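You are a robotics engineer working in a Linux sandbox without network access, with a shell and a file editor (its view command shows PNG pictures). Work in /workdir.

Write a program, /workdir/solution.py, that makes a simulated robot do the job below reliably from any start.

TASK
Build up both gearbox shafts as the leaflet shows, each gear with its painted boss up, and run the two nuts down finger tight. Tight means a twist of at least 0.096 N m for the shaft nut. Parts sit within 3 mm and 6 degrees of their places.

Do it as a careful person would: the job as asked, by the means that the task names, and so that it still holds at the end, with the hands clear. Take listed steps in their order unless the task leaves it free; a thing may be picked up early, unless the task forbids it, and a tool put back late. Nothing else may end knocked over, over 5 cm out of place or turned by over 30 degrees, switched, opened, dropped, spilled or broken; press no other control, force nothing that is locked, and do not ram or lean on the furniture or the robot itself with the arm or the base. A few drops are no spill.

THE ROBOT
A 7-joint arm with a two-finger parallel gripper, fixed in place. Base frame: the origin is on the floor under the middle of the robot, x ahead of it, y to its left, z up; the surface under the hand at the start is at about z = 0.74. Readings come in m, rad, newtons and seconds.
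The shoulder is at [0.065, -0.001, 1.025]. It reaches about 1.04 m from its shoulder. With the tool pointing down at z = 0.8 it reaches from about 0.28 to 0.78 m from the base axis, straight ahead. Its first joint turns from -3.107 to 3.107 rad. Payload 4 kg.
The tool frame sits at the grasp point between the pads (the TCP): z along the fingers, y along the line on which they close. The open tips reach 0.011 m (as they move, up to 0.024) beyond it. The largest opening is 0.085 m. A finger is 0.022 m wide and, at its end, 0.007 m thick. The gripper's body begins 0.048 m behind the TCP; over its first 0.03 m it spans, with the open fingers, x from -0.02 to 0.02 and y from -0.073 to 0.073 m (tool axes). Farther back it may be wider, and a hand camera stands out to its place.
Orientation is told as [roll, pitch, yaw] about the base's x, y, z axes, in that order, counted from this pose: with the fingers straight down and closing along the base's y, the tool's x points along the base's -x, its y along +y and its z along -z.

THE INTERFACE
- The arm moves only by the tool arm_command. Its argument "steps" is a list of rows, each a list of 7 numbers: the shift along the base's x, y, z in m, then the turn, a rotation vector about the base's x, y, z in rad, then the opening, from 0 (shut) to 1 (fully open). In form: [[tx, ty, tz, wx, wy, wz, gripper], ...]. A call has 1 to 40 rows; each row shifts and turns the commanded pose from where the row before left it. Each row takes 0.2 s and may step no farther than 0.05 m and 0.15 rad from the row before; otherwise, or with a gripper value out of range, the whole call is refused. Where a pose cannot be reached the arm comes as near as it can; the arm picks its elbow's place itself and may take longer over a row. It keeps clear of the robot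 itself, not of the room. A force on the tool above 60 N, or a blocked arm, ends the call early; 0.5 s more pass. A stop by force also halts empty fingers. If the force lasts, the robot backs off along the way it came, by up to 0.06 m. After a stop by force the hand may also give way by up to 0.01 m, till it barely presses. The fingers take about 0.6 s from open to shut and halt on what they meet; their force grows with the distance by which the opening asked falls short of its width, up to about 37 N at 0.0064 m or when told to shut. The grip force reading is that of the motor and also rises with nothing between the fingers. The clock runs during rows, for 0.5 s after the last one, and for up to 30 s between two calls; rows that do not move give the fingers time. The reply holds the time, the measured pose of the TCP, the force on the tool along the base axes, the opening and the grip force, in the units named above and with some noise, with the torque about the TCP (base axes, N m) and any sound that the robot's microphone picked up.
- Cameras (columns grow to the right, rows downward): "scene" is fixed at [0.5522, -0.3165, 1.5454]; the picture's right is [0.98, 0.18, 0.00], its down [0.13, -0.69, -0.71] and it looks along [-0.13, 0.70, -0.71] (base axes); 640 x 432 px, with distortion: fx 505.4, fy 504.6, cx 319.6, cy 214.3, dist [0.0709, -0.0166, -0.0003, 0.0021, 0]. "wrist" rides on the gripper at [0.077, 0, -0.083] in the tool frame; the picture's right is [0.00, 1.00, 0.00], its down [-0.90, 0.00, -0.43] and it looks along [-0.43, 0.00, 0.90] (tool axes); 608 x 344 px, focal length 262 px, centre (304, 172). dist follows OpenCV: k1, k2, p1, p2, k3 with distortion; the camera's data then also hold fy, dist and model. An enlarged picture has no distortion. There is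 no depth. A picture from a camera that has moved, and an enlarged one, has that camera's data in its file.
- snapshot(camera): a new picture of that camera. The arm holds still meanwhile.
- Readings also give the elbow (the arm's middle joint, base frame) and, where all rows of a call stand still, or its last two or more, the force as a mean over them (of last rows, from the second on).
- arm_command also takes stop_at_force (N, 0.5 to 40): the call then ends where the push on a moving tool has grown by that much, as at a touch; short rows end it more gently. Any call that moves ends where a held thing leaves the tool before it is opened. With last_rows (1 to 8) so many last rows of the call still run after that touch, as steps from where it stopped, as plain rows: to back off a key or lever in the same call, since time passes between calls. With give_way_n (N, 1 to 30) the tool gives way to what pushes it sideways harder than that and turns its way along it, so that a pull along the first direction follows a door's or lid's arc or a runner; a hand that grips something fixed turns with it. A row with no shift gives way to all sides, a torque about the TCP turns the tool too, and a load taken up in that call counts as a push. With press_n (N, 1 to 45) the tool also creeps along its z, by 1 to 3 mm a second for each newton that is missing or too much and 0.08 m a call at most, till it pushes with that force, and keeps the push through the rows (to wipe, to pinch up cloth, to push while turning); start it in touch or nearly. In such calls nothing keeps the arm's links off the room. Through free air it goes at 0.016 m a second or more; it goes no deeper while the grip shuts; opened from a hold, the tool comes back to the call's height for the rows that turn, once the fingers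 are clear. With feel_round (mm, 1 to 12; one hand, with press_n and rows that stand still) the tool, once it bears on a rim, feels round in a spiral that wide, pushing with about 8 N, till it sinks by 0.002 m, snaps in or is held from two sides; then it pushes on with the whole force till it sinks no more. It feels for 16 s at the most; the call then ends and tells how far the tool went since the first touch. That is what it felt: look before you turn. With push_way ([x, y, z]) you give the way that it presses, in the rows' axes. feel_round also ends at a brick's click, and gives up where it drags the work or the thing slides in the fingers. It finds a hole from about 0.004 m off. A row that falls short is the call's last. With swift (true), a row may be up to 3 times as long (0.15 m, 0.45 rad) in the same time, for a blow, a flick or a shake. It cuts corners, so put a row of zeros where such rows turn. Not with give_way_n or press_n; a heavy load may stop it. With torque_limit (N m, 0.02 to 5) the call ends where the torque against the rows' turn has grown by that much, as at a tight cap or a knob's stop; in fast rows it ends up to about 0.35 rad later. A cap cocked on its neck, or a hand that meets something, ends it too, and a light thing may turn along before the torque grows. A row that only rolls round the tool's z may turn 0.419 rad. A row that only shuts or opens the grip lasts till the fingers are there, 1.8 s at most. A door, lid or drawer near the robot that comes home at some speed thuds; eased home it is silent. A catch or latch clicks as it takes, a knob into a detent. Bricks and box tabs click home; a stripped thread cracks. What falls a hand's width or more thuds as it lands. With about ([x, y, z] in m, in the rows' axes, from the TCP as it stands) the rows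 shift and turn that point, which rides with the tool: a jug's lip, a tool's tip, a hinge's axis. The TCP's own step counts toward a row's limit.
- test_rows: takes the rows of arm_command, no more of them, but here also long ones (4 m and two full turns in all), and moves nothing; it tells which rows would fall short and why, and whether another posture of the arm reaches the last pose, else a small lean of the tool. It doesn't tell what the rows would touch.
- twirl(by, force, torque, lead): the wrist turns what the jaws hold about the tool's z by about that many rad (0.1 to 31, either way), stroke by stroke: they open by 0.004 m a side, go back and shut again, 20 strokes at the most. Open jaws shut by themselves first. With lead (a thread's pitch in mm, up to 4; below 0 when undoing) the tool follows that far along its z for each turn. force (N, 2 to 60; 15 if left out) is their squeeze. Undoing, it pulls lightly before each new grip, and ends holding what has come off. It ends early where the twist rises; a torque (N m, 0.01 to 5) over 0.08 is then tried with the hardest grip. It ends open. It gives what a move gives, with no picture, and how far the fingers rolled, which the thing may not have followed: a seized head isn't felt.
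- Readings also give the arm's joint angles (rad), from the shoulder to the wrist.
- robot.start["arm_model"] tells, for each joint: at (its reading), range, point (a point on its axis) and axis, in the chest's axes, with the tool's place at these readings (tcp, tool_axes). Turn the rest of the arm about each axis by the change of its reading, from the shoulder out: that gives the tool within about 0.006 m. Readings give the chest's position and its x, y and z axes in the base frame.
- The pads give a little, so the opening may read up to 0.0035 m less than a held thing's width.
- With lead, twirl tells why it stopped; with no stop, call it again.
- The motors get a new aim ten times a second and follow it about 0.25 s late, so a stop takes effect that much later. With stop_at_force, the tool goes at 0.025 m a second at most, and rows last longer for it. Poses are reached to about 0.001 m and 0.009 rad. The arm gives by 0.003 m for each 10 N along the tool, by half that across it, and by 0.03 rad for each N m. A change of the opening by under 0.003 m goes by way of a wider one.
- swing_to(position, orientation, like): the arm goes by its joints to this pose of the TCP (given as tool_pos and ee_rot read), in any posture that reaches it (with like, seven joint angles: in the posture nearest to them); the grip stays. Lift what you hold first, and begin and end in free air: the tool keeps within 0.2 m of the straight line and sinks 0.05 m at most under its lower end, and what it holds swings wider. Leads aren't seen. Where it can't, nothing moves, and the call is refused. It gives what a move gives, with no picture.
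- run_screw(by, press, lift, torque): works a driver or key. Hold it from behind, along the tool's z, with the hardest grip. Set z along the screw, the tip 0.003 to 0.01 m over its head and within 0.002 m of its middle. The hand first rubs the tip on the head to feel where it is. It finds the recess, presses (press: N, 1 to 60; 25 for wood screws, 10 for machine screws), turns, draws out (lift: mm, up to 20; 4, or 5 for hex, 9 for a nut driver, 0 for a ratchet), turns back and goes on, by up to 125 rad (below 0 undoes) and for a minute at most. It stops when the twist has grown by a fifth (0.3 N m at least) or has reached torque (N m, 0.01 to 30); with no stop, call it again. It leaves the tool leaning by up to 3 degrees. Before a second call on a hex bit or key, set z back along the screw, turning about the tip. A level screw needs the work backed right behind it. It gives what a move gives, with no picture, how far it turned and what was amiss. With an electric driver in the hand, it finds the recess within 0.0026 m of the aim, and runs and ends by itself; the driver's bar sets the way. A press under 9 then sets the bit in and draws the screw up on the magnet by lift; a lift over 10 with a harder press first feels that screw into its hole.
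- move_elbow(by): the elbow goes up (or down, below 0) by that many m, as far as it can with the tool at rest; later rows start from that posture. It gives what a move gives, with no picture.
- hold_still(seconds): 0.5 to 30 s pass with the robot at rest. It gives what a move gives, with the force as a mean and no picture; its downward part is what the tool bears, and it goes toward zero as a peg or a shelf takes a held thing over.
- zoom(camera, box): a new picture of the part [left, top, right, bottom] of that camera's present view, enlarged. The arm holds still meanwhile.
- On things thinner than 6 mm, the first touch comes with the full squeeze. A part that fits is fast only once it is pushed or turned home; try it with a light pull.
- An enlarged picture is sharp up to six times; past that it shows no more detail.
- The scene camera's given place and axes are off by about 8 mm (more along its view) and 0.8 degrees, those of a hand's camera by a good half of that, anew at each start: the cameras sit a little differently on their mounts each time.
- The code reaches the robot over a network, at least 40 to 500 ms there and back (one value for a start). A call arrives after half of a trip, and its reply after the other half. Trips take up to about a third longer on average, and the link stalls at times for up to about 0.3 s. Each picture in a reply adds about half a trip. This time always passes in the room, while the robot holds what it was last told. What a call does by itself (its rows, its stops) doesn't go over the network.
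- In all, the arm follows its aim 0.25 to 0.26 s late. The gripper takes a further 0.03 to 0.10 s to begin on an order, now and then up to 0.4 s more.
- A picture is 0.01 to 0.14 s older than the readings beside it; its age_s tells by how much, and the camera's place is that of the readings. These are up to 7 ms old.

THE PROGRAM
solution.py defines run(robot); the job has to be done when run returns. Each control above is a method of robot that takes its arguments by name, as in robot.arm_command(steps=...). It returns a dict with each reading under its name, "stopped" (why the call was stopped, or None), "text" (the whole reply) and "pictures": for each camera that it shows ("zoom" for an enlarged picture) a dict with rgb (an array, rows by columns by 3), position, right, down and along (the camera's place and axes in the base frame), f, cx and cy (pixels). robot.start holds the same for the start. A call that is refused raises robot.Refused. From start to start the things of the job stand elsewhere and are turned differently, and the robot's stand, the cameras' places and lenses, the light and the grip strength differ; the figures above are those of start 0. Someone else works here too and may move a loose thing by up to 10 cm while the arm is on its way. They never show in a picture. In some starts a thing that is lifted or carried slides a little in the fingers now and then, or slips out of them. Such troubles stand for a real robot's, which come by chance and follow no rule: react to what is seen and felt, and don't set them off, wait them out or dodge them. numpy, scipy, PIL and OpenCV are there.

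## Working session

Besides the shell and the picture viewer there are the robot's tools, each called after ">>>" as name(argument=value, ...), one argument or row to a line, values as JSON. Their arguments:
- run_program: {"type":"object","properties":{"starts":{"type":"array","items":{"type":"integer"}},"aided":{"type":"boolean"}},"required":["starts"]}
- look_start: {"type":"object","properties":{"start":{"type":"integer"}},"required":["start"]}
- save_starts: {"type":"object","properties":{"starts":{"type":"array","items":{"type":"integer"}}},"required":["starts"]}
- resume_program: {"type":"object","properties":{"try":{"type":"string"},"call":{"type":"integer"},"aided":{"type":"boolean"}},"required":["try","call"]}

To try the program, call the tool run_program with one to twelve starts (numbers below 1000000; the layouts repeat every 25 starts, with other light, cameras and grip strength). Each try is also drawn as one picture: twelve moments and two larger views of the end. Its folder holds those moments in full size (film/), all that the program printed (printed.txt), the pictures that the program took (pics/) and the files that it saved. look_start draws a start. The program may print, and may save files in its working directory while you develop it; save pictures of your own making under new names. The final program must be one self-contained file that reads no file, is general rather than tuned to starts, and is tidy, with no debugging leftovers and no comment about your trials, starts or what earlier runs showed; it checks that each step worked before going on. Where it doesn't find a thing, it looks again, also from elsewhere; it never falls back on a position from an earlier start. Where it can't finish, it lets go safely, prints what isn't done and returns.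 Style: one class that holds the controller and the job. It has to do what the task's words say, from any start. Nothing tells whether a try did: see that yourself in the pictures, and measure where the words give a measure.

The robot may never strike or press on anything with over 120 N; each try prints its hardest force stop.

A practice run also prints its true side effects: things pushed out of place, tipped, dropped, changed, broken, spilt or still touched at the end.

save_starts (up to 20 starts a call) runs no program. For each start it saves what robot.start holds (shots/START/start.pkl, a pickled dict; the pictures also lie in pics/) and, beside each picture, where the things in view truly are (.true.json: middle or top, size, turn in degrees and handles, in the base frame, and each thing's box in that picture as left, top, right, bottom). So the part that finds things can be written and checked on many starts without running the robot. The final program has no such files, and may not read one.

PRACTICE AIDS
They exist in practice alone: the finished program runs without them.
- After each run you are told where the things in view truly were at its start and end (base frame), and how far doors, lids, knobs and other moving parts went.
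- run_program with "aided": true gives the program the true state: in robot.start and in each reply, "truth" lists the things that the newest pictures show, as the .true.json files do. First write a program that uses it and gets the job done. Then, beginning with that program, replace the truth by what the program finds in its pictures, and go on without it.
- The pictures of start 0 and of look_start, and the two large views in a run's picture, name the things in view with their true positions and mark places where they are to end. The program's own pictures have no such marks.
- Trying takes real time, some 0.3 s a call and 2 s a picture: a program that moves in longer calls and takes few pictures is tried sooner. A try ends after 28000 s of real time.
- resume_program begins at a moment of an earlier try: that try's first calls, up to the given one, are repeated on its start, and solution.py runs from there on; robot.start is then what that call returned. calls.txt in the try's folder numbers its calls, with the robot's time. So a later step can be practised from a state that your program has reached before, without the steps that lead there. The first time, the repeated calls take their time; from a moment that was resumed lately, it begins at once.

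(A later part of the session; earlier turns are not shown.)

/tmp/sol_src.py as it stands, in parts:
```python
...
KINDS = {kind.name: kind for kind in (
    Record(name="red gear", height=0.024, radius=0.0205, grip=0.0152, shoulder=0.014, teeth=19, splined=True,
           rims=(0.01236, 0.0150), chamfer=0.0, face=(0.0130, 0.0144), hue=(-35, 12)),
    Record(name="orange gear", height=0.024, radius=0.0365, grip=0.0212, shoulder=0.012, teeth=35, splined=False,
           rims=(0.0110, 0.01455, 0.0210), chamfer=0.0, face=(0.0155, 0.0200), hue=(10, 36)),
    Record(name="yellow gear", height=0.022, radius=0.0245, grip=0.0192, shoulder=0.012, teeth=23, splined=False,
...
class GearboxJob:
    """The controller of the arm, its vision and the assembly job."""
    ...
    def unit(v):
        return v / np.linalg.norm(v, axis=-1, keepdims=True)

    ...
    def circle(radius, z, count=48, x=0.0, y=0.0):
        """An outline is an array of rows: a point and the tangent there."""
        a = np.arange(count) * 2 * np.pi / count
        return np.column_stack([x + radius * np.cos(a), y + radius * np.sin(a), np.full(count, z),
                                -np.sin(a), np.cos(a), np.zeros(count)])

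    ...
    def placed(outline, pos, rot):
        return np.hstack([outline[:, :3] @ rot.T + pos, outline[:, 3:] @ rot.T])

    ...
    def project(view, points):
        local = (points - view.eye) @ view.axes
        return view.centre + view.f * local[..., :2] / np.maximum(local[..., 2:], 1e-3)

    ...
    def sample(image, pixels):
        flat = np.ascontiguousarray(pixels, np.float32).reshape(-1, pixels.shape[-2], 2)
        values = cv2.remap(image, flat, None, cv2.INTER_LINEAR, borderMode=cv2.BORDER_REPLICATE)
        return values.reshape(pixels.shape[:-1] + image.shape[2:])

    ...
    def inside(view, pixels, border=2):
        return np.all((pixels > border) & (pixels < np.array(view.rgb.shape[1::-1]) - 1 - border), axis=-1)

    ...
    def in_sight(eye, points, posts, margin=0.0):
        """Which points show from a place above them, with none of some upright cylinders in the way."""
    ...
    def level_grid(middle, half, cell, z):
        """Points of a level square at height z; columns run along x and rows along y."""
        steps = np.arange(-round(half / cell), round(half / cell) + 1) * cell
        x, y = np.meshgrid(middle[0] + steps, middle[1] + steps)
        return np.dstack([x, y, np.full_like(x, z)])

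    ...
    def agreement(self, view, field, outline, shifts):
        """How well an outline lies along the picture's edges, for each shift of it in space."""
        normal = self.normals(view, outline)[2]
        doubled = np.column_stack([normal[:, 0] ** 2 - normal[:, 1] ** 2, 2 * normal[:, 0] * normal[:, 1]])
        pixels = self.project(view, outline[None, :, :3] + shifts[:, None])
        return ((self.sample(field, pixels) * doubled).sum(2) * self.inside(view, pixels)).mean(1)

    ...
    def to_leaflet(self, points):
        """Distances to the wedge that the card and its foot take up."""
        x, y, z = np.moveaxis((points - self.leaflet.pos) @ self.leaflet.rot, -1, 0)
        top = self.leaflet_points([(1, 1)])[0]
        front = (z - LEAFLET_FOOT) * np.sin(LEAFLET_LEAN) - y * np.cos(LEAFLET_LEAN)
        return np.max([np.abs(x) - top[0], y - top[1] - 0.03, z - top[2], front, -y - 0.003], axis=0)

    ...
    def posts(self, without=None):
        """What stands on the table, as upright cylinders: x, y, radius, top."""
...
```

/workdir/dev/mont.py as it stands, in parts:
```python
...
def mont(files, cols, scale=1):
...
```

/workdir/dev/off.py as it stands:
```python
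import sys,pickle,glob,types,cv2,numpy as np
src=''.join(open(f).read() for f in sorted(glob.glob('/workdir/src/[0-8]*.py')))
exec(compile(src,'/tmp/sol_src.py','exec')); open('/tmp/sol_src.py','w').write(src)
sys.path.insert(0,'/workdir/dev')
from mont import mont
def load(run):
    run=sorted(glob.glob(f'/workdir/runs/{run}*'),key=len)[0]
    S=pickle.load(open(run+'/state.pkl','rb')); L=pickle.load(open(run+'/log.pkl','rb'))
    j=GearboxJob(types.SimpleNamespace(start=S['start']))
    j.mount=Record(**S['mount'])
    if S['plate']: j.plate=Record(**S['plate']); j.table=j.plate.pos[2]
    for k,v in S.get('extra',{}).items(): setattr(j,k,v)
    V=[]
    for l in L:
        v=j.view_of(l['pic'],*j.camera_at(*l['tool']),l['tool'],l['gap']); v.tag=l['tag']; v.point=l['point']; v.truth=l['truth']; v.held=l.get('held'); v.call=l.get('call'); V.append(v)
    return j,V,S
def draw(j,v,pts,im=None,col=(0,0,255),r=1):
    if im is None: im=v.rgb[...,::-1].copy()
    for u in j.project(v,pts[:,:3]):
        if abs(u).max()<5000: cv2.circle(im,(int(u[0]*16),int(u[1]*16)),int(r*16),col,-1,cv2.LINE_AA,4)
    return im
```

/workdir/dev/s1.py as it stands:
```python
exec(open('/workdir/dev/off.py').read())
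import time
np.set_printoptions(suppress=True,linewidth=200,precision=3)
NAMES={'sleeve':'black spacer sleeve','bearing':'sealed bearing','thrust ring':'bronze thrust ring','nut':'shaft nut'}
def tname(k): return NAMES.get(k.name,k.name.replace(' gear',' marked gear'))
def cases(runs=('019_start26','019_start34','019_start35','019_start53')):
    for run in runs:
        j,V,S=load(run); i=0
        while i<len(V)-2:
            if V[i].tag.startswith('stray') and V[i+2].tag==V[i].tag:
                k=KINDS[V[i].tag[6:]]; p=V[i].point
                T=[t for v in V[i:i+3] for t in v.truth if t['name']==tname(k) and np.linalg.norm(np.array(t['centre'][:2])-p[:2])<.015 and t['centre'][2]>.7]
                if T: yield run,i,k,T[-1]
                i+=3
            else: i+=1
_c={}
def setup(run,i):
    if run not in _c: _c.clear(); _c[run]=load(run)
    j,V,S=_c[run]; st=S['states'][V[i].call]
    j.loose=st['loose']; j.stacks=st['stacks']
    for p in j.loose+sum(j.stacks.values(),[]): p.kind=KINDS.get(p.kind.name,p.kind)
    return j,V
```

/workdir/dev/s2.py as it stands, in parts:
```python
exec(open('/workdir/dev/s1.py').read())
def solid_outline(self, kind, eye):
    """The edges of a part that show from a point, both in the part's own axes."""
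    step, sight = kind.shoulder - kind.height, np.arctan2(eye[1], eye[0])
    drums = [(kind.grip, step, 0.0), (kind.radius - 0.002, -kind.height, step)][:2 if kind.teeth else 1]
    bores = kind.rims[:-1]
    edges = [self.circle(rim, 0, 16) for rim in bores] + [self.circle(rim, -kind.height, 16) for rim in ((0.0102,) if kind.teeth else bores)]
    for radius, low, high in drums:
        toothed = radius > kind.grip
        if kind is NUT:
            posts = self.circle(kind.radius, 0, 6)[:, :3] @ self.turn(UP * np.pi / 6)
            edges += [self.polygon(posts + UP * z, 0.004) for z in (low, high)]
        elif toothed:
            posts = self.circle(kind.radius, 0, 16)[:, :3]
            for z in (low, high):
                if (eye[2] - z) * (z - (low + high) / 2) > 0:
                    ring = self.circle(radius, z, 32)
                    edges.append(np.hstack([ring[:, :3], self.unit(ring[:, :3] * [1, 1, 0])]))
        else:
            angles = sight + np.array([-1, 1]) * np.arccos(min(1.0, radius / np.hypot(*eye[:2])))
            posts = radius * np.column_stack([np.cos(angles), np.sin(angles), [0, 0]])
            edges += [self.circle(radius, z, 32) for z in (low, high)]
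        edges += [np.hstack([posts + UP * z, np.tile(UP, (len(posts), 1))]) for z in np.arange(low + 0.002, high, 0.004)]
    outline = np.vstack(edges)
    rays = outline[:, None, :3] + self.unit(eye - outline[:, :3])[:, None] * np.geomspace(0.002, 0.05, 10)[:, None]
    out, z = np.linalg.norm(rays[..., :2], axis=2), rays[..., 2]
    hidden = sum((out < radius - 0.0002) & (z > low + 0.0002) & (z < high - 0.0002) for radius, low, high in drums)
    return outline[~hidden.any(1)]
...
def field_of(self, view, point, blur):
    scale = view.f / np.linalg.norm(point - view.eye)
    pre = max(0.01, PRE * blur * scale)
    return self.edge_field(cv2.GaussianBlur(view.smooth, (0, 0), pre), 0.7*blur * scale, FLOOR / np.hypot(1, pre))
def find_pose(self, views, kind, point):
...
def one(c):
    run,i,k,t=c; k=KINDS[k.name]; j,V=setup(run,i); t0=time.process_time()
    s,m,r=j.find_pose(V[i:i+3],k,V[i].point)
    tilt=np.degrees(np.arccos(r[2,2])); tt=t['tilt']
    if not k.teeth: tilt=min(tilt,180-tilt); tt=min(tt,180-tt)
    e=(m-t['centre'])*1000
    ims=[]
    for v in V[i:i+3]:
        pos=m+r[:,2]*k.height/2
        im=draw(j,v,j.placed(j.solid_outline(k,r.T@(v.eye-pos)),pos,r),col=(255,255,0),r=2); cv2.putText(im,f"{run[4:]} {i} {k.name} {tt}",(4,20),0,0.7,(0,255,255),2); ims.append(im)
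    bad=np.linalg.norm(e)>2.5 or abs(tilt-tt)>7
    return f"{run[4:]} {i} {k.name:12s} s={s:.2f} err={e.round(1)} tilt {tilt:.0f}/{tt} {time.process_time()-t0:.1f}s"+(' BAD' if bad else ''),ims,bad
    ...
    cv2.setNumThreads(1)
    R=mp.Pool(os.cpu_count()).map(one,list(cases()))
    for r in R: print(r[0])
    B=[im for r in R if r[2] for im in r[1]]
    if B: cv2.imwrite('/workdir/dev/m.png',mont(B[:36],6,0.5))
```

```bash
cd /workdir && cat > dev/s3.py <<'E'
import sys; sys.argv=['',0.5,3]; __name__='x'
exec(open('/workdir/dev/s2.py').read())
for run,i,k,t in cases():
    if k.teeth and t['tilt']==180 or (run,i) in (('019_start34',28),('019_start34',22)):
        k=KINDS[k.name]; j,V=setup(run,i); c=np.array(t['centre']); z=k.height/2 if t['tilt'] else k.shoulder-k.height/2
        print(run,i,k.name,t['tilt'])
        for PRE in (0.1,0.5,1.0):
          for blur in (.002,.0012,.0005):
            F=[j.field_of(v,c,blur) for v in V[i:i+3]]
            row=[np.mean([j.agreement(v,f,j.placed(j.circle(k.radius+d,z,64),c,np.eye(3)),np.zeros((1,3)))[0] for v,f in zip(V[i:i+3],F)]) for d in np.arange(-.006,.0021,.001)]
            row2=[np.mean([j.agreement(v,f,j.placed(j.circle(d,z,64),c,np.eye(3)),np.zeros((1,3)))[0] for v,f in zip(V[i:i+3],F)]) for d in np.arange(.007,.0131,.001)]
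            print(PRE,blur,np.round(row,2),np.round(row2,2))
E
python3 dev/s3.py
```

```text
019_start34 22 red gear 0
0.1 0.002 [0.38 0.36 0.28 0.17 0.09 0.09 0.13 0.16 0.17] [0.23 0.27 0.29 0.3  0.28 0.27 0.31]
0.1 0.0012 [0.41 0.42 0.31 0.15 0.05 0.06 0.15 0.2  0.16] [0.22 0.27 0.32 0.32 0.26 0.21 0.25]
0.1 0.0005 [0.45 0.46 0.33 0.13 0.01 0.02 0.17 0.25 0.15] [0.2  0.25 0.35 0.33 0.27 0.16 0.19]
0.5 0.002 [0.49 0.43 0.31 0.18 0.12 0.15 0.23 0.32 0.38] [0.25 0.32 0.39 0.43 0.44 0.45 0.47]
0.5 0.0012 [ 0.5   0.48  0.31  0.1  -0.03  0.01  0.18  0.3   0.3 ] [0.23 0.29 0.38 0.42 0.41 0.36 0.38]
0.5 0.0005 [ 0.49  0.5   0.34  0.12 -0.02 -0.01  0.18  0.28  0.18] [0.22 0.28 0.37 0.37 0.32 0.22 0.23]
1.0 0.002 [0.59 0.58 0.52 0.47 0.47 0.5  0.54 0.57 0.6 ] [0.32 0.41 0.49 0.54 0.55 0.56 0.57]
1.0 0.0012 [0.58 0.53 0.35 0.18 0.11 0.16 0.29 0.4  0.46] [0.23 0.35 0.46 0.51 0.49 0.46 0.47]
1.0 0.0005 [ 0.53  0.54  0.33  0.09 -0.09 -0.05  0.19  0.33  0.27] [0.21 0.29 0.38 0.44 0.41 0.31 0.3 ]
019_start34 28 orange gear 0
0.1 0.002 [ 0.2   0.14  0.02 -0.14 -0.24 -0.21 -0.09  0.04  0.13] [0.31 0.3  0.26 0.22 0.19 0.19 0.23]
0.1 0.0012 [ 0.19  0.18  0.09 -0.17 -0.36 -0.31 -0.08  0.08  0.14] [0.34 0.32 0.27 0.2  0.15 0.15 0.21]
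0.1 0.0005 [ 0.18  0.18  0.19 -0.21 -0.46 -0.38 -0.05  0.15  0.11] [0.36 0.33 0.28 0.2  0.13 0.11 0.2 ]
0.5 0.002 [0.39 0.35 0.26 0.12 0.02 0.02 0.1  0.21 0.3 ] [0.38 0.41 0.41 0.4  0.39 0.39 0.42]
0.5 0.0012 [ 0.28  0.27  0.13 -0.15 -0.34 -0.27 -0.05  0.15  0.24] [0.41 0.41 0.38 0.32 0.26 0.26 0.3 ]
0.5 0.0005 [ 0.19  0.22  0.2  -0.22 -0.49 -0.39 -0.06  0.16  0.15] [0.38 0.35 0.31 0.23 0.15 0.14 0.23]
1.0 0.002 [0.67 0.75 0.79 0.78 0.74 0.68 0.62 0.58 0.55] [0.31 0.37 0.41 0.45 0.49 0.53 0.57]
1.0 0.0012 [0.45 0.52 0.44 0.25 0.1  0.09 0.18 0.29 0.37] [0.41 0.44 0.45 0.43 0.41 0.42 0.45]
1.0 0.0005 [ 0.22  0.3   0.2  -0.22 -0.48 -0.37 -0.04  0.18  0.21] [0.42 0.4  0.38 0.29 0.2  0.21 0.28]
019_start34 52 green gear 180
0.1 0.002 [ 0.04  0.03 -0.04 -0.16 -0.23 -0.2  -0.09  0.    0.03] [0.16 0.23 0.26 0.26 0.22 0.15 0.08]
0.1 0.0012 [ 0.04  0.08  0.03 -0.18 -0.33 -0.28 -0.07  0.08  0.05] [0.16 0.27 0.29 0.29 0.26 0.15 0.05]
0.1 0.0005 [ 0.02  0.1   0.14 -0.2  -0.43 -0.37 -0.05  0.17  0.04] [0.14 0.34 0.28 0.3  0.34 0.12 0.02]
0.5 0.002 [0.23 0.28 0.24 0.14 0.07 0.08 0.16 0.24 0.25] [0.37 0.49 0.56 0.58 0.54 0.42 0.28]
0.5 0.0012 [ 0.1   0.17  0.08 -0.15 -0.3  -0.22  0.01  0.17  0.16] [0.28 0.41 0.46 0.47 0.43 0.29 0.12]
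0.5 0.0005 [ 0.02  0.13  0.14 -0.21 -0.45 -0.38 -0.05  0.19  0.07] [0.18 0.38 0.33 0.33 0.38 0.16 0.03]
1.0 0.002 [0.69 0.79 0.82 0.82 0.79 0.75 0.7  0.66 0.61] [0.74 0.8  0.83 0.84 0.83 0.78 0.66]
1.0 0.0012 [0.37 0.5  0.46 0.3  0.17 0.19 0.3  0.39 0.39] [0.52 0.64 0.7  0.73 0.72 0.6  0.38]
1.0 0.0005 [ 0.05  0.2   0.15 -0.21 -0.44 -0.33 -0.01  0.24  0.15] [0.27 0.45 0.43 0.44 0.45 0.27 0.05]
019_start53 47 yellow gear 180
0.1 0.002 [ 0.04  0.02 -0.05 -0.16 -0.23 -0.19 -0.09  0.01  0.04] [0.04 0.14 0.32 0.54 0.67 0.66 0.51]
0.1 0.0012 [ 0.03  0.07  0.02 -0.19 -0.32 -0.25 -0.06  0.06  0.05] [-0.01  0.03  0.24  0.58  0.79  0.79  0.55]
0.1 0.0005 [ 0.01  0.08  0.11 -0.21 -0.4  -0.29 -0.03  0.12  0.05] [-0.03 -0.03  0.14  0.64  0.86  0.87  0.62]
0.5 0.002 [ 0.2   0.23  0.16  0.03 -0.06 -0.04  0.06  0.17  0.23] [0.2  0.41 0.63 0.8  0.88 0.88 0.78]
0.5 0.0012 [ 0.09  0.16  0.06 -0.21 -0.37 -0.28 -0.04  0.13  0.14] [0.   0.15 0.48 0.78 0.9  0.9  0.77]
0.5 0.0005 [ 0.02  0.11  0.12 -0.24 -0.46 -0.33 -0.03  0.14  0.06] [-0.03 -0.03  0.21  0.71  0.87  0.89  0.7 ]
1.0 0.002 [0.62 0.73 0.77 0.76 0.72 0.67 0.63 0.6  0.57] [0.61 0.76 0.85 0.9  0.93 0.93 0.9 ]
1.0 0.0012 [ 0.33  0.45  0.37  0.15 -0.01  0.01  0.15  0.29  0.33] [0.23 0.52 0.78 0.9  0.95 0.96 0.92]
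1.0 0.0005 [ 0.04  0.19  0.13 -0.28 -0.51 -0.36 -0.02  0.18  0.12] [-0.04  0.02  0.4   0.83  0.91  0.92  0.85]
```

```bash
cd /workdir && python3 - <<'E'
s=open('dev/s2.py').read()
s=s.replace("edges.append(np.hstack([ring[:, :3], self.unit(ring[:, :3] * [1, 1, 0])]))","edges += [np.hstack([ring[:, :3], self.unit(ring[:, :3] * [1, 1, 0])]), self.circle(kind.radius + 0.0005, z, 16)]")
s=s.replace("((0.0102,) if kind.teeth else bores)","((0.0085, 0.0105) if kind.splined else (0.0105, 0.0115) if kind.teeth else bores)")
s=s.replace("list(cases())","[c for c in cases() if c[3]['tilt']>5 or len(sys.argv)>3]")
open('dev/s2.py','w').write(s)
E
for p in "0.25 3" "1.0 3" "0.75 2"; do echo $p; OMP_NUM_THREADS=1 python3 dev/s2.py $p | cut -c1-90; done
```

```text
0.25 3
start26 44 yellow gear  s=0.42 err=[-0.2  0.2  1. ] tilt 16/16 4.8s
start26 50 green gear   s=0.45 err=[0.4 0.4 0.5] tilt 39/38 5.9s
start26 56 thrust ring  s=0.64 err=[-0.5 -0.   0.2] tilt 1/0 2.2s
start26 82 nut          s=0.50 err=[0.2 0.3 0.8] tilt 90/90 6.0s
start26 88 nut          s=0.51 err=[-0.8 -0.8  0.9] tilt 88/90 5.9s
start34 34 sleeve       s=0.48 err=[-0.   0.   0.7] tilt 90/90 2.3s
start34 46 yellow gear  s=0.39 err=[-0.1  0.1  0.5] tilt 34/31 5.2s
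start34 52 green gear   s=0.27 err=[ 0.  -0.3  0.5] tilt 180/180 6.0s
start34 76 bearing      s=0.69 err=[ 0.6 -0.2  0.9] tilt 2/0 3.0s
start34 82 bearing      s=0.62 err=[0.  0.4 0.3] tilt 18/18 3.1s
start34 88 nut          s=0.52 err=[-0.1 -0.3  1. ] tilt 89/90 6.0s
start34 94 nut          s=0.51 err=[ 0.2 -0.4  0.5] tilt 89/90 6.1s
start35 23 red gear     s=0.43 err=[0.6 0.3 0.9] tilt 28/27 5.9s
start35 65 blue gear    s=0.43 err=[0.2 0.2 0.8] tilt 14/13 5.8s
start35 77 bearing      s=0.63 err=[ 1.2 -0.   0.3] tilt 25/23 3.1s
start53 23 red gear     s=0.39 err=[-0.9 -0.5 -0.1] tilt 90/90 6.1s
start53 29 orange gear  s=0.50 err=[ 0.3 -0.   1.1] tilt 17/18 6.6s
start53 41 sleeve       s=0.49 err=[-0.   0.4  0.7] tilt 90/90 2.3s
start53 47 yellow gear  s=0.34 err=[0.8 0.  0.1] tilt 177/180 5.7s
start53 53 green gear   s=0.25 err=[ 0.2  0.1 -0.1] tilt 141/141 5.8s
start53 77 bearing      s=0.63 err=[-0.3  0.7  1.3] tilt 17/17 3.1s
1.0 3
start26 44 yellow gear  s=0.45 err=[-0.2 -0.2  0.9] tilt 11/16 4.8s
start26 50 green gear   s=0.49 err=[0.6 0.4 1.2] tilt 38/38 6.2s
start26 56 thrust ring  s=0.71 err=[-0.6 -0.   0.4] tilt 2/0 2.4s
start26 82 nut          s=0.55 err=[0.2 0.3 0.8] tilt 90/90 6.3s
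start26 88 nut          s=0.60 err=[-0.8 -0.8  1.1] tilt 87/90 6.5s
start34 34 sleeve       s=0.59 err=[-0.   0.3  0.7] tilt 88/90 2.6s
start34 46 yellow gear  s=0.43 err=[-0.1  0.1  0.5] tilt 36/31 5.5s
start34 52 green gear   s=0.19 err=[ -6.7 -15.6  21.2] tilt 129/180 6.2s BAD
start34 76 bearing      s=0.75 err=[ 0.6 -0.2  0.9] tilt 2/0 3.2s
start34 82 bearing      s=0.68 err=[0.  0.4 0.3] tilt 18/18 3.3s
start34 88 nut          s=0.56 err=[ 0.5 -0.3  1.2] tilt 90/90 6.6s
start34 94 nut          s=0.57 err=[ 0.2 -0.4  1.2] tilt 89/90 6.6s
start35 23 red gear     s=0.50 err=[0.  0.3 1.3] tilt 28/27 6.1s
start35 65 blue gear    s=0.47 err=[0.2 0.2 0.4] tilt 16/13 5.7s
start35 77 bearing      s=0.70 err=[ 1.  -0.   0.4] tilt 24/23 2.9s
start53 23 red gear     s=0.44 err=[-0.9 -0.5  0.2] tilt 90/90 6.0s
start53 29 orange gear  s=0.52 err=[ 0.3 -0.2  1.2] tilt 17/18 6.7s
start53 41 sleeve       s=0.57 err=[-0.   0.4  0.4] tilt 90/90 2.5s
start53 47 yellow gear  s=0.18 err=[1.2 0.  5.2] tilt 17/180 5.9s BAD
start53 53 green gear   s=0.30 err=[ 0.2 -0.3  0.1] tilt 143/141 5.9s
start53 77 bearing      s=0.69 err=[-0.3  0.7  1.3] tilt 17/17 3.2s
0.75 2
start26 44 yellow gear  s=0.45 err=[-0.2  0.2  1. ] tilt 16/16 4.6s
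start26 50 green gear   s=0.50 err=[0.4 0.4 1.2] tilt 38/38 5.4s
start26 56 thrust ring  s=0.71 err=[-0.6 -0.   0.4] tilt 2/0 2.0s
start26 82 nut          s=0.56 err=[0.2 0.3 0.8] tilt 90/90 5.9s
start26 88 nut          s=0.60 err=[-0.8 -0.8  1.4] tilt 87/90 5.9s
start34 34 sleeve       s=0.59 err=[-0.   0.3  0.7] tilt 88/90 2.3s
start34 46 yellow gear  s=0.43 err=[-0.1  0.1  0.5] tilt 36/31 4.9s
start34 52 green gear   s=0.20 err=[ -6.3 -16.5  20.9] tilt 131/180 6.0s BAD
start34 76 bearing      s=0.76 err=[ 0.6 -0.2  0.9] tilt 2/0 2.9s
start34 82 bearing      s=0.69 err=[0.  0.4 0.3] tilt 18/18 3.0s
start34 88 nut          s=0.59 err=[ 0.  -0.2  1. ] tilt 89/90 6.1s
start34 94 nut          s=0.58 err=[ 0.2 -0.4  1.2] tilt 89/90 6.1s
start35 23 red gear     s=0.50 err=[0.  1.  0.6] tilt 30/27 6.0s
start35 65 blue gear    s=0.48 err=[0.2 0.2 0.8] tilt 14/13 5.6s
start35 77 bearing      s=0.70 err=[ 1.2 -0.   0.3] tilt 23/23 2.9s
start53 23 red gear     s=0.45 err=[-0.9 -0.5  0.2] tilt 90/90 5.8s
start53 29 orange gear  s=0.53 err=[0.2 0.6 1.4] tilt 18/18 6.3s
start53 41 sleeve       s=0.58 err=[-0.   0.4  0.4] tilt 90/90 2.3s
start53 47 yellow gear  s=0.19 err=[-1.6  1.2 15.5] tilt 115/180 5.7s BAD
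start53 53 green gear   s=0.30 err=[ 0.2 -0.3  0.1] tilt 143/141 5.6s
start53 77 bearing      s=0.69 err=[-0.3  0.7  1.3] tilt 17/17 3.1s
```

```bash
cd /workdir && OMP_NUM_THREADS=1 python3 dev/s2.py 0 3 | cut -c1-90; cat > dev/s4.py <<'E'
import sys; sys.argv=['',0,3]; __name__='x'
exec(open('/workdir/dev/s2.py').read())
import multiprocessing as mp
def neg(c):
    run,i,k,t=c; j,V=setup(run,i); rng=np.random.default_rng(i); out=[]
    others=[q for q in KINDS.values() if q.name!=k.name]
    for q in rng.choice(others,3,replace=False):
        s,m,r=j.find_pose(V[i:i+3],q,V[i].point); out.append(f'{q.name} {s:.2f} t{np.degrees(np.arccos(r[2,2])):.0f}')
    return f"{run[4:]} {i} {k.name:12s} {t['tilt']}: "+', '.join(out)
import __main__; __main__.neg=neg; neg.__module__='__main__'; sys.modules['x']=__main__
cv2.setNumThreads(1)
for r in mp.Pool(2).map(neg,[c for c in cases() if c[3]['tilt']>5]): print(r)
E
OMP_NUM_THREADS=1 python3 dev/s4.py
```

```text
start26 44 yellow gear  s=0.41 err=[-0.2  0.2  1. ] tilt 16/16 4.6s
start26 50 green gear   s=0.44 err=[-0.2  0.4  1.2] tilt 39/38 5.8s
start26 56 thrust ring  s=0.62 err=[-0.5 -0.   0.2] tilt 1/0 2.1s
start26 82 nut          s=0.49 err=[0.2 0.3 0.8] tilt 90/90 6.3s
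start26 88 nut          s=0.49 err=[-0.8 -0.   0.6] tilt 89/90 6.4s
start34 34 sleeve       s=0.46 err=[-0.   0.   0.7] tilt 90/90 2.7s
start34 46 yellow gear  s=0.38 err=[-0.1  0.1  0.5] tilt 34/31 5.3s
start34 52 green gear   s=0.27 err=[ 0.  -0.3  0.5] tilt 180/180 5.9s
start34 76 bearing      s=0.68 err=[ 0.6 -0.2  0.9] tilt 2/0 3.1s
start34 82 bearing      s=0.60 err=[0.  0.4 0.3] tilt 18/18 3.3s
start34 88 nut          s=0.50 err=[-0.1 -0.3  1. ] tilt 89/90 6.7s
start34 94 nut          s=0.50 err=[ 0.2 -0.4  0.5] tilt 89/90 6.0s
start35 23 red gear     s=0.42 err=[0.6 0.3 0.9] tilt 28/27 6.3s
start35 65 blue gear    s=0.43 err=[0.2 0.2 0.8] tilt 14/13 6.1s
start35 77 bearing      s=0.62 err=[ 1.2 -0.   0.3] tilt 25/23 3.2s
start53 23 red gear     s=0.38 err=[-0.1  0.2  0.4] tilt 91/90 5.8s
start53 29 orange gear  s=0.50 err=[ 0.3 -0.   1.1] tilt 17/18 6.3s
start53 41 sleeve       s=0.47 err=[-0.   0.4  0.7] tilt 90/90 2.3s
start53 47 yellow gear  s=0.34 err=[0.8 0.  0.1] tilt 177/180 6.0s
start53 53 green gear   s=0.24 err=[-0.4  0.1 -0.1] tilt 143/141 5.9s
start53 77 bearing      s=0.62 err=[-0.3  0.7  1.3] tilt 17/17 3.0s
start26 44 yellow gear  16: bearing 0.30 t21, red gear 0.26 t5, purple gear 0.20 t27
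start26 50 green gear   38: sleeve 0.40 t37, thrust ring 0.50 t36, nut 0.25 t54
start26 56 thrust ring  180: green gear 0.17 t131, purple gear 0.17 t131, yellow gear 0.18 t131
start26 82 nut          90: purple gear 0.19 t87, thrust ring 0.17 t18, bearing 0.24 t73
start26 88 nut          90: green gear 0.12 t77, orange gear 0.10 t104, bearing 0.25 t79
start34 34 sleeve       90: bearing 0.24 t52, red gear 0.18 t82, orange gear 0.17 t127
start34 46 yellow gear  31: orange gear 0.17 t150, bearing 0.30 t38, blue gear 0.20 t34
start34 52 green gear   180: yellow gear 0.17 t131, thrust ring 0.13 t63, purple gear 0.20 t131
start34 76 bearing      180: sleeve 0.44 t22, green gear 0.25 t117, blue gear 0.24 t117
start34 82 bearing      162: purple gear 0.22 t24, thrust ring 0.47 t20, nut 0.27 t14
start34 88 nut          90: green gear 0.16 t119, orange gear 0.15 t119, bearing 0.25 t62
start34 94 nut          90: orange gear 0.12 t121, red gear 0.19 t116, bearing 0.24 t89
start35 23 red gear     27: blue gear 0.16 t109, orange gear 0.17 t159, sleeve 0.44 t26
start35 65 blue gear    13: sleeve 0.45 t13, orange gear 0.31 t13, red gear 0.26 t17
start35 77 bearing      157: red gear 0.23 t8, purple gear 0.19 t28, sleeve 0.39 t30
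start53 23 red gear     90: blue gear 0.15 t61, orange gear 0.11 t144, sleeve 0.27 t79
start53 29 orange gear  18: sleeve 0.56 t25, thrust ring 0.58 t15, red gear 0.31 t25
start53 41 sleeve       90: blue gear 0.18 t55, bearing 0.28 t54, nut 0.27 t89
start53 47 yellow gear  180: sleeve 0.24 t12, red gear 0.17 t13, purple gear 0.19 t160
start53 53 green gear   141: sleeve 0.19 t86, red gear 0.16 t82, thrust ring 0.15 t17
start53 77 bearing      17: red gear 0.23 t126, purple gear 0.18 t12, sleeve 0.37 t20
```

```bash
cd /workdir && cat > dev/s5.py <<'E'
exec(open('/workdir/dev/s1.py').read())
def odd_spots(self, view, kind, middle, half):
    cell = 0.0015
    grid = self.level_grid(middle, half, cell, self.table)
    pixels = self.project(view, grid)
    red, green, blue = np.moveaxis(np.log(self.sample(view.smooth, pixels) / self.white + 4), 2, 0)
    tint, seen = np.dstack([red - blue, 2 * (red - green)]), self.inside(view, pixels)
    wood = np.median(tint[seen & (red > blue + 0.1)], axis=0)
    bare = (np.abs(tint - wood).max(2) < 0.17) | (blue > red + 0.25) & (green > red + 0.1) & (blue < green + 0.7)
    known = ~self.in_sight(view.eye, grid, self.posts(), 0.003) | (self.to_leaflet(grid) < 0.003)
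    odd, plain = (seen & ~bare & ~known).astype(np.float32), (seen & (bare | known)).astype(np.float32)
    out = np.linalg.norm(self.level_grid((0, 0), kind.radius + 0.016, cell, 0), axis=2) - kind.radius
    body, ring = np.clip((0.008 - out) / 0.012, 0, 1), (out > 0.009) & (out < 0.016)
    filled = cv2.filter2D(odd, -1, body * cell ** 2) / (2 * kind.radius * kind.height)
    alone = cv2.filter2D(plain, -1, ring / ring.sum(), borderType=cv2.BORDER_CONSTANT)
    score = np.tanh(filled) * alone ** 2
    width = 2 * round(kind.radius / cell) + 1
    peaks = np.argwhere((score > 0.2) & (score == cv2.dilate(score, np.ones((width, width), np.uint8))))
    self.dbg=np.dstack([known*255,plain*120,odd*255]).astype(np.uint8)[::-1]
    return sorted(((score[tuple(p)], grid[tuple(p)] + (view.eye - grid[tuple(p)]) * 0.018 / (view.eye[2] - self.table)) for p in peaks), key=lambda s: -s[0])
GearboxJob.odd_spots=odd_spots
ims=[]
for run,i,k,t in cases():
    k=KINDS[k.name]; j,V=setup(run,i); v=V[i-1]; t0=time.process_time()
    R=j.odd_spots(v,k,v.point,.2)
    e=[np.linalg.norm(p[:2]-t['centre'][:2])*1000 for s,p in R]
    print(run[4:],i,k.name,t['tilt'],' '.join(f"{s:.2f}{'*%d'%d if d<25 else ''}" for (s,p),d in zip(R,e)),round(time.process_time()-t0,1))
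    if not(e and e[0]<10):
        im=draw(j,v,np.array([p for s,p in R[:3]]).reshape(-1,3),r=4); cv2.putText(im,f"{run[4:]} {i} {k.name}",(4,20),0,0.7,(0,255,255),2)
        ims+= [im,cv2.resize(j.dbg,(608,608))[132:476]]
cv2.imwrite('/workdir/dev/m.png',mont(ims[:32],4,0.7))
E
python3 dev/s5.py
```

```text
start26 44 yellow gear 16 0.87*1 0.4
start26 50 green gear 38 0.51*4 0.3
start26 56 thrust ring 180 0.98*3 0.46 0.27 0.2
start26 64 purple gear 0 0.91*4 0.43 0.2
start26 70 bearing 0 0.98*2 0.57 0.37 0.28 0.2
start26 76 bearing 0 0.96*2 0.2
start26 82 nut 90 0.42 0.22 0.2
start26 88 nut 90 0.88*2 0.57 0.34 0.2
start34 22 red gear 0 0.77*2 0.30 0.23 0.2
start34 28 orange gear 0 0.85*2 0.22 0.2
start34 34 sleeve 90 0.67*5 0.54 0.2
start34 40 sleeve 0 0.77*2 0.52 0.47 0.2
start34 46 yellow gear 31 0.74*0 0.42 0.32 0.2
start34 52 green gear 180 0.96*1 0.2
start34 58 thrust ring 0 0.97*2 0.74 0.2
start34 64 blue gear 0 0.91*3 0.24 0.2
start34 70 purple gear 0 0.91*3 0.34 0.2
start34 76 bearing 180 0.97*2 0.62 0.61 0.2
start34 82 bearing 162 0.97*3 0.70 0.58 0.2
start34 88 nut 90 0.89*1 0.59 0.54 0.2
start34 94 nut 90 0.93 0.61 0.55 0.2
start35 23 red gear 27 0.72*4 0.37 0.32 0.2
start35 29 orange gear 0 0.94*2 0.40 0.23 0.23 0.23 0.23 0.23 0.23 0.23 0.23 0.23 0.23 0.23 0.23 0.23 0.23 0.23 0.2
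start35 41 sleeve 0 0.63*1 0.62 0.2
start35 47 yellow gear 0 0.83*3 0.42 0.2
start35 53 green gear 0 0.96*2 0.33 0.22 0.2
start35 59 thrust ring 0 0.93*1 0.79 0.2
start35 65 blue gear 13 0.86*3 0.24 0.2
start35 71 purple gear 0 0.95*1 0.2
start35 77 bearing 157 0.92*6 0.60 0.51 0.33 0.2
start35 83 bearing 0 0.94*5 0.61 0.50 0.25 0.25 0.25 0.25 0.25 0.25 0.25 0.25 0.25 0.25 0.25 0.25 0.25 0.25 0.25 0.2
start53 23 red gear 90 0.78*8 0.24 0.24 0.3
start53 29 orange gear 18 0.91*6 0.55 0.55 0.55 0.55 0.55 0.55 0.55 0.55 0.55 0.55 0.55 0.55 0.55 0.55 0.55 0.55 0.55 0.55 0.55 0.55 0.55 0.55 0.55 0.55 0.55 0.55 0.55 0.55 0.55 0.55 0.55 0.55 0.55 0.55 0.55 0.55 0.55 0.55 0.55 0.55 0.55 0.55 0.55 0.55 0.55 0.55 0.55 0.55 0.55 0.55 0.55 0.55 0.55 0.55 0.55 0.55 0.55 0.55 0.55 0.55 0.55 0.55 0.55 0.55 0.55 0.55 0.55 0.55 0.55 0.55 0.55 0.55 0.55 0.55 0.55 0.55 0.55 0.55 0.55 0.55 0.55 0.55 0.55 0.55 0.2
start53 35 sleeve 0 0.74*2 0.49 0.43 0.39 0.20 0.20 0.2
start53 41 sleeve 90 0.70*5 0.55 0.50 0.43 0.29 0.20 0.2
start53 47 yellow gear 180 0.90*1 0.48 0.30 0.2
start53 53 green gear 141 0.86*5 0.54 0.23 0.2
start53 59 thrust ring 0 0.96*4 0.53 0.52 0.36 0.2
start53 65 blue gear 0 0.87*3 0.39 0.2
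start53 71 purple gear 0 0.94*2 0.50 0.2
start53 77 bearing 17 0.84*2 0.71 0.35 0.2
```

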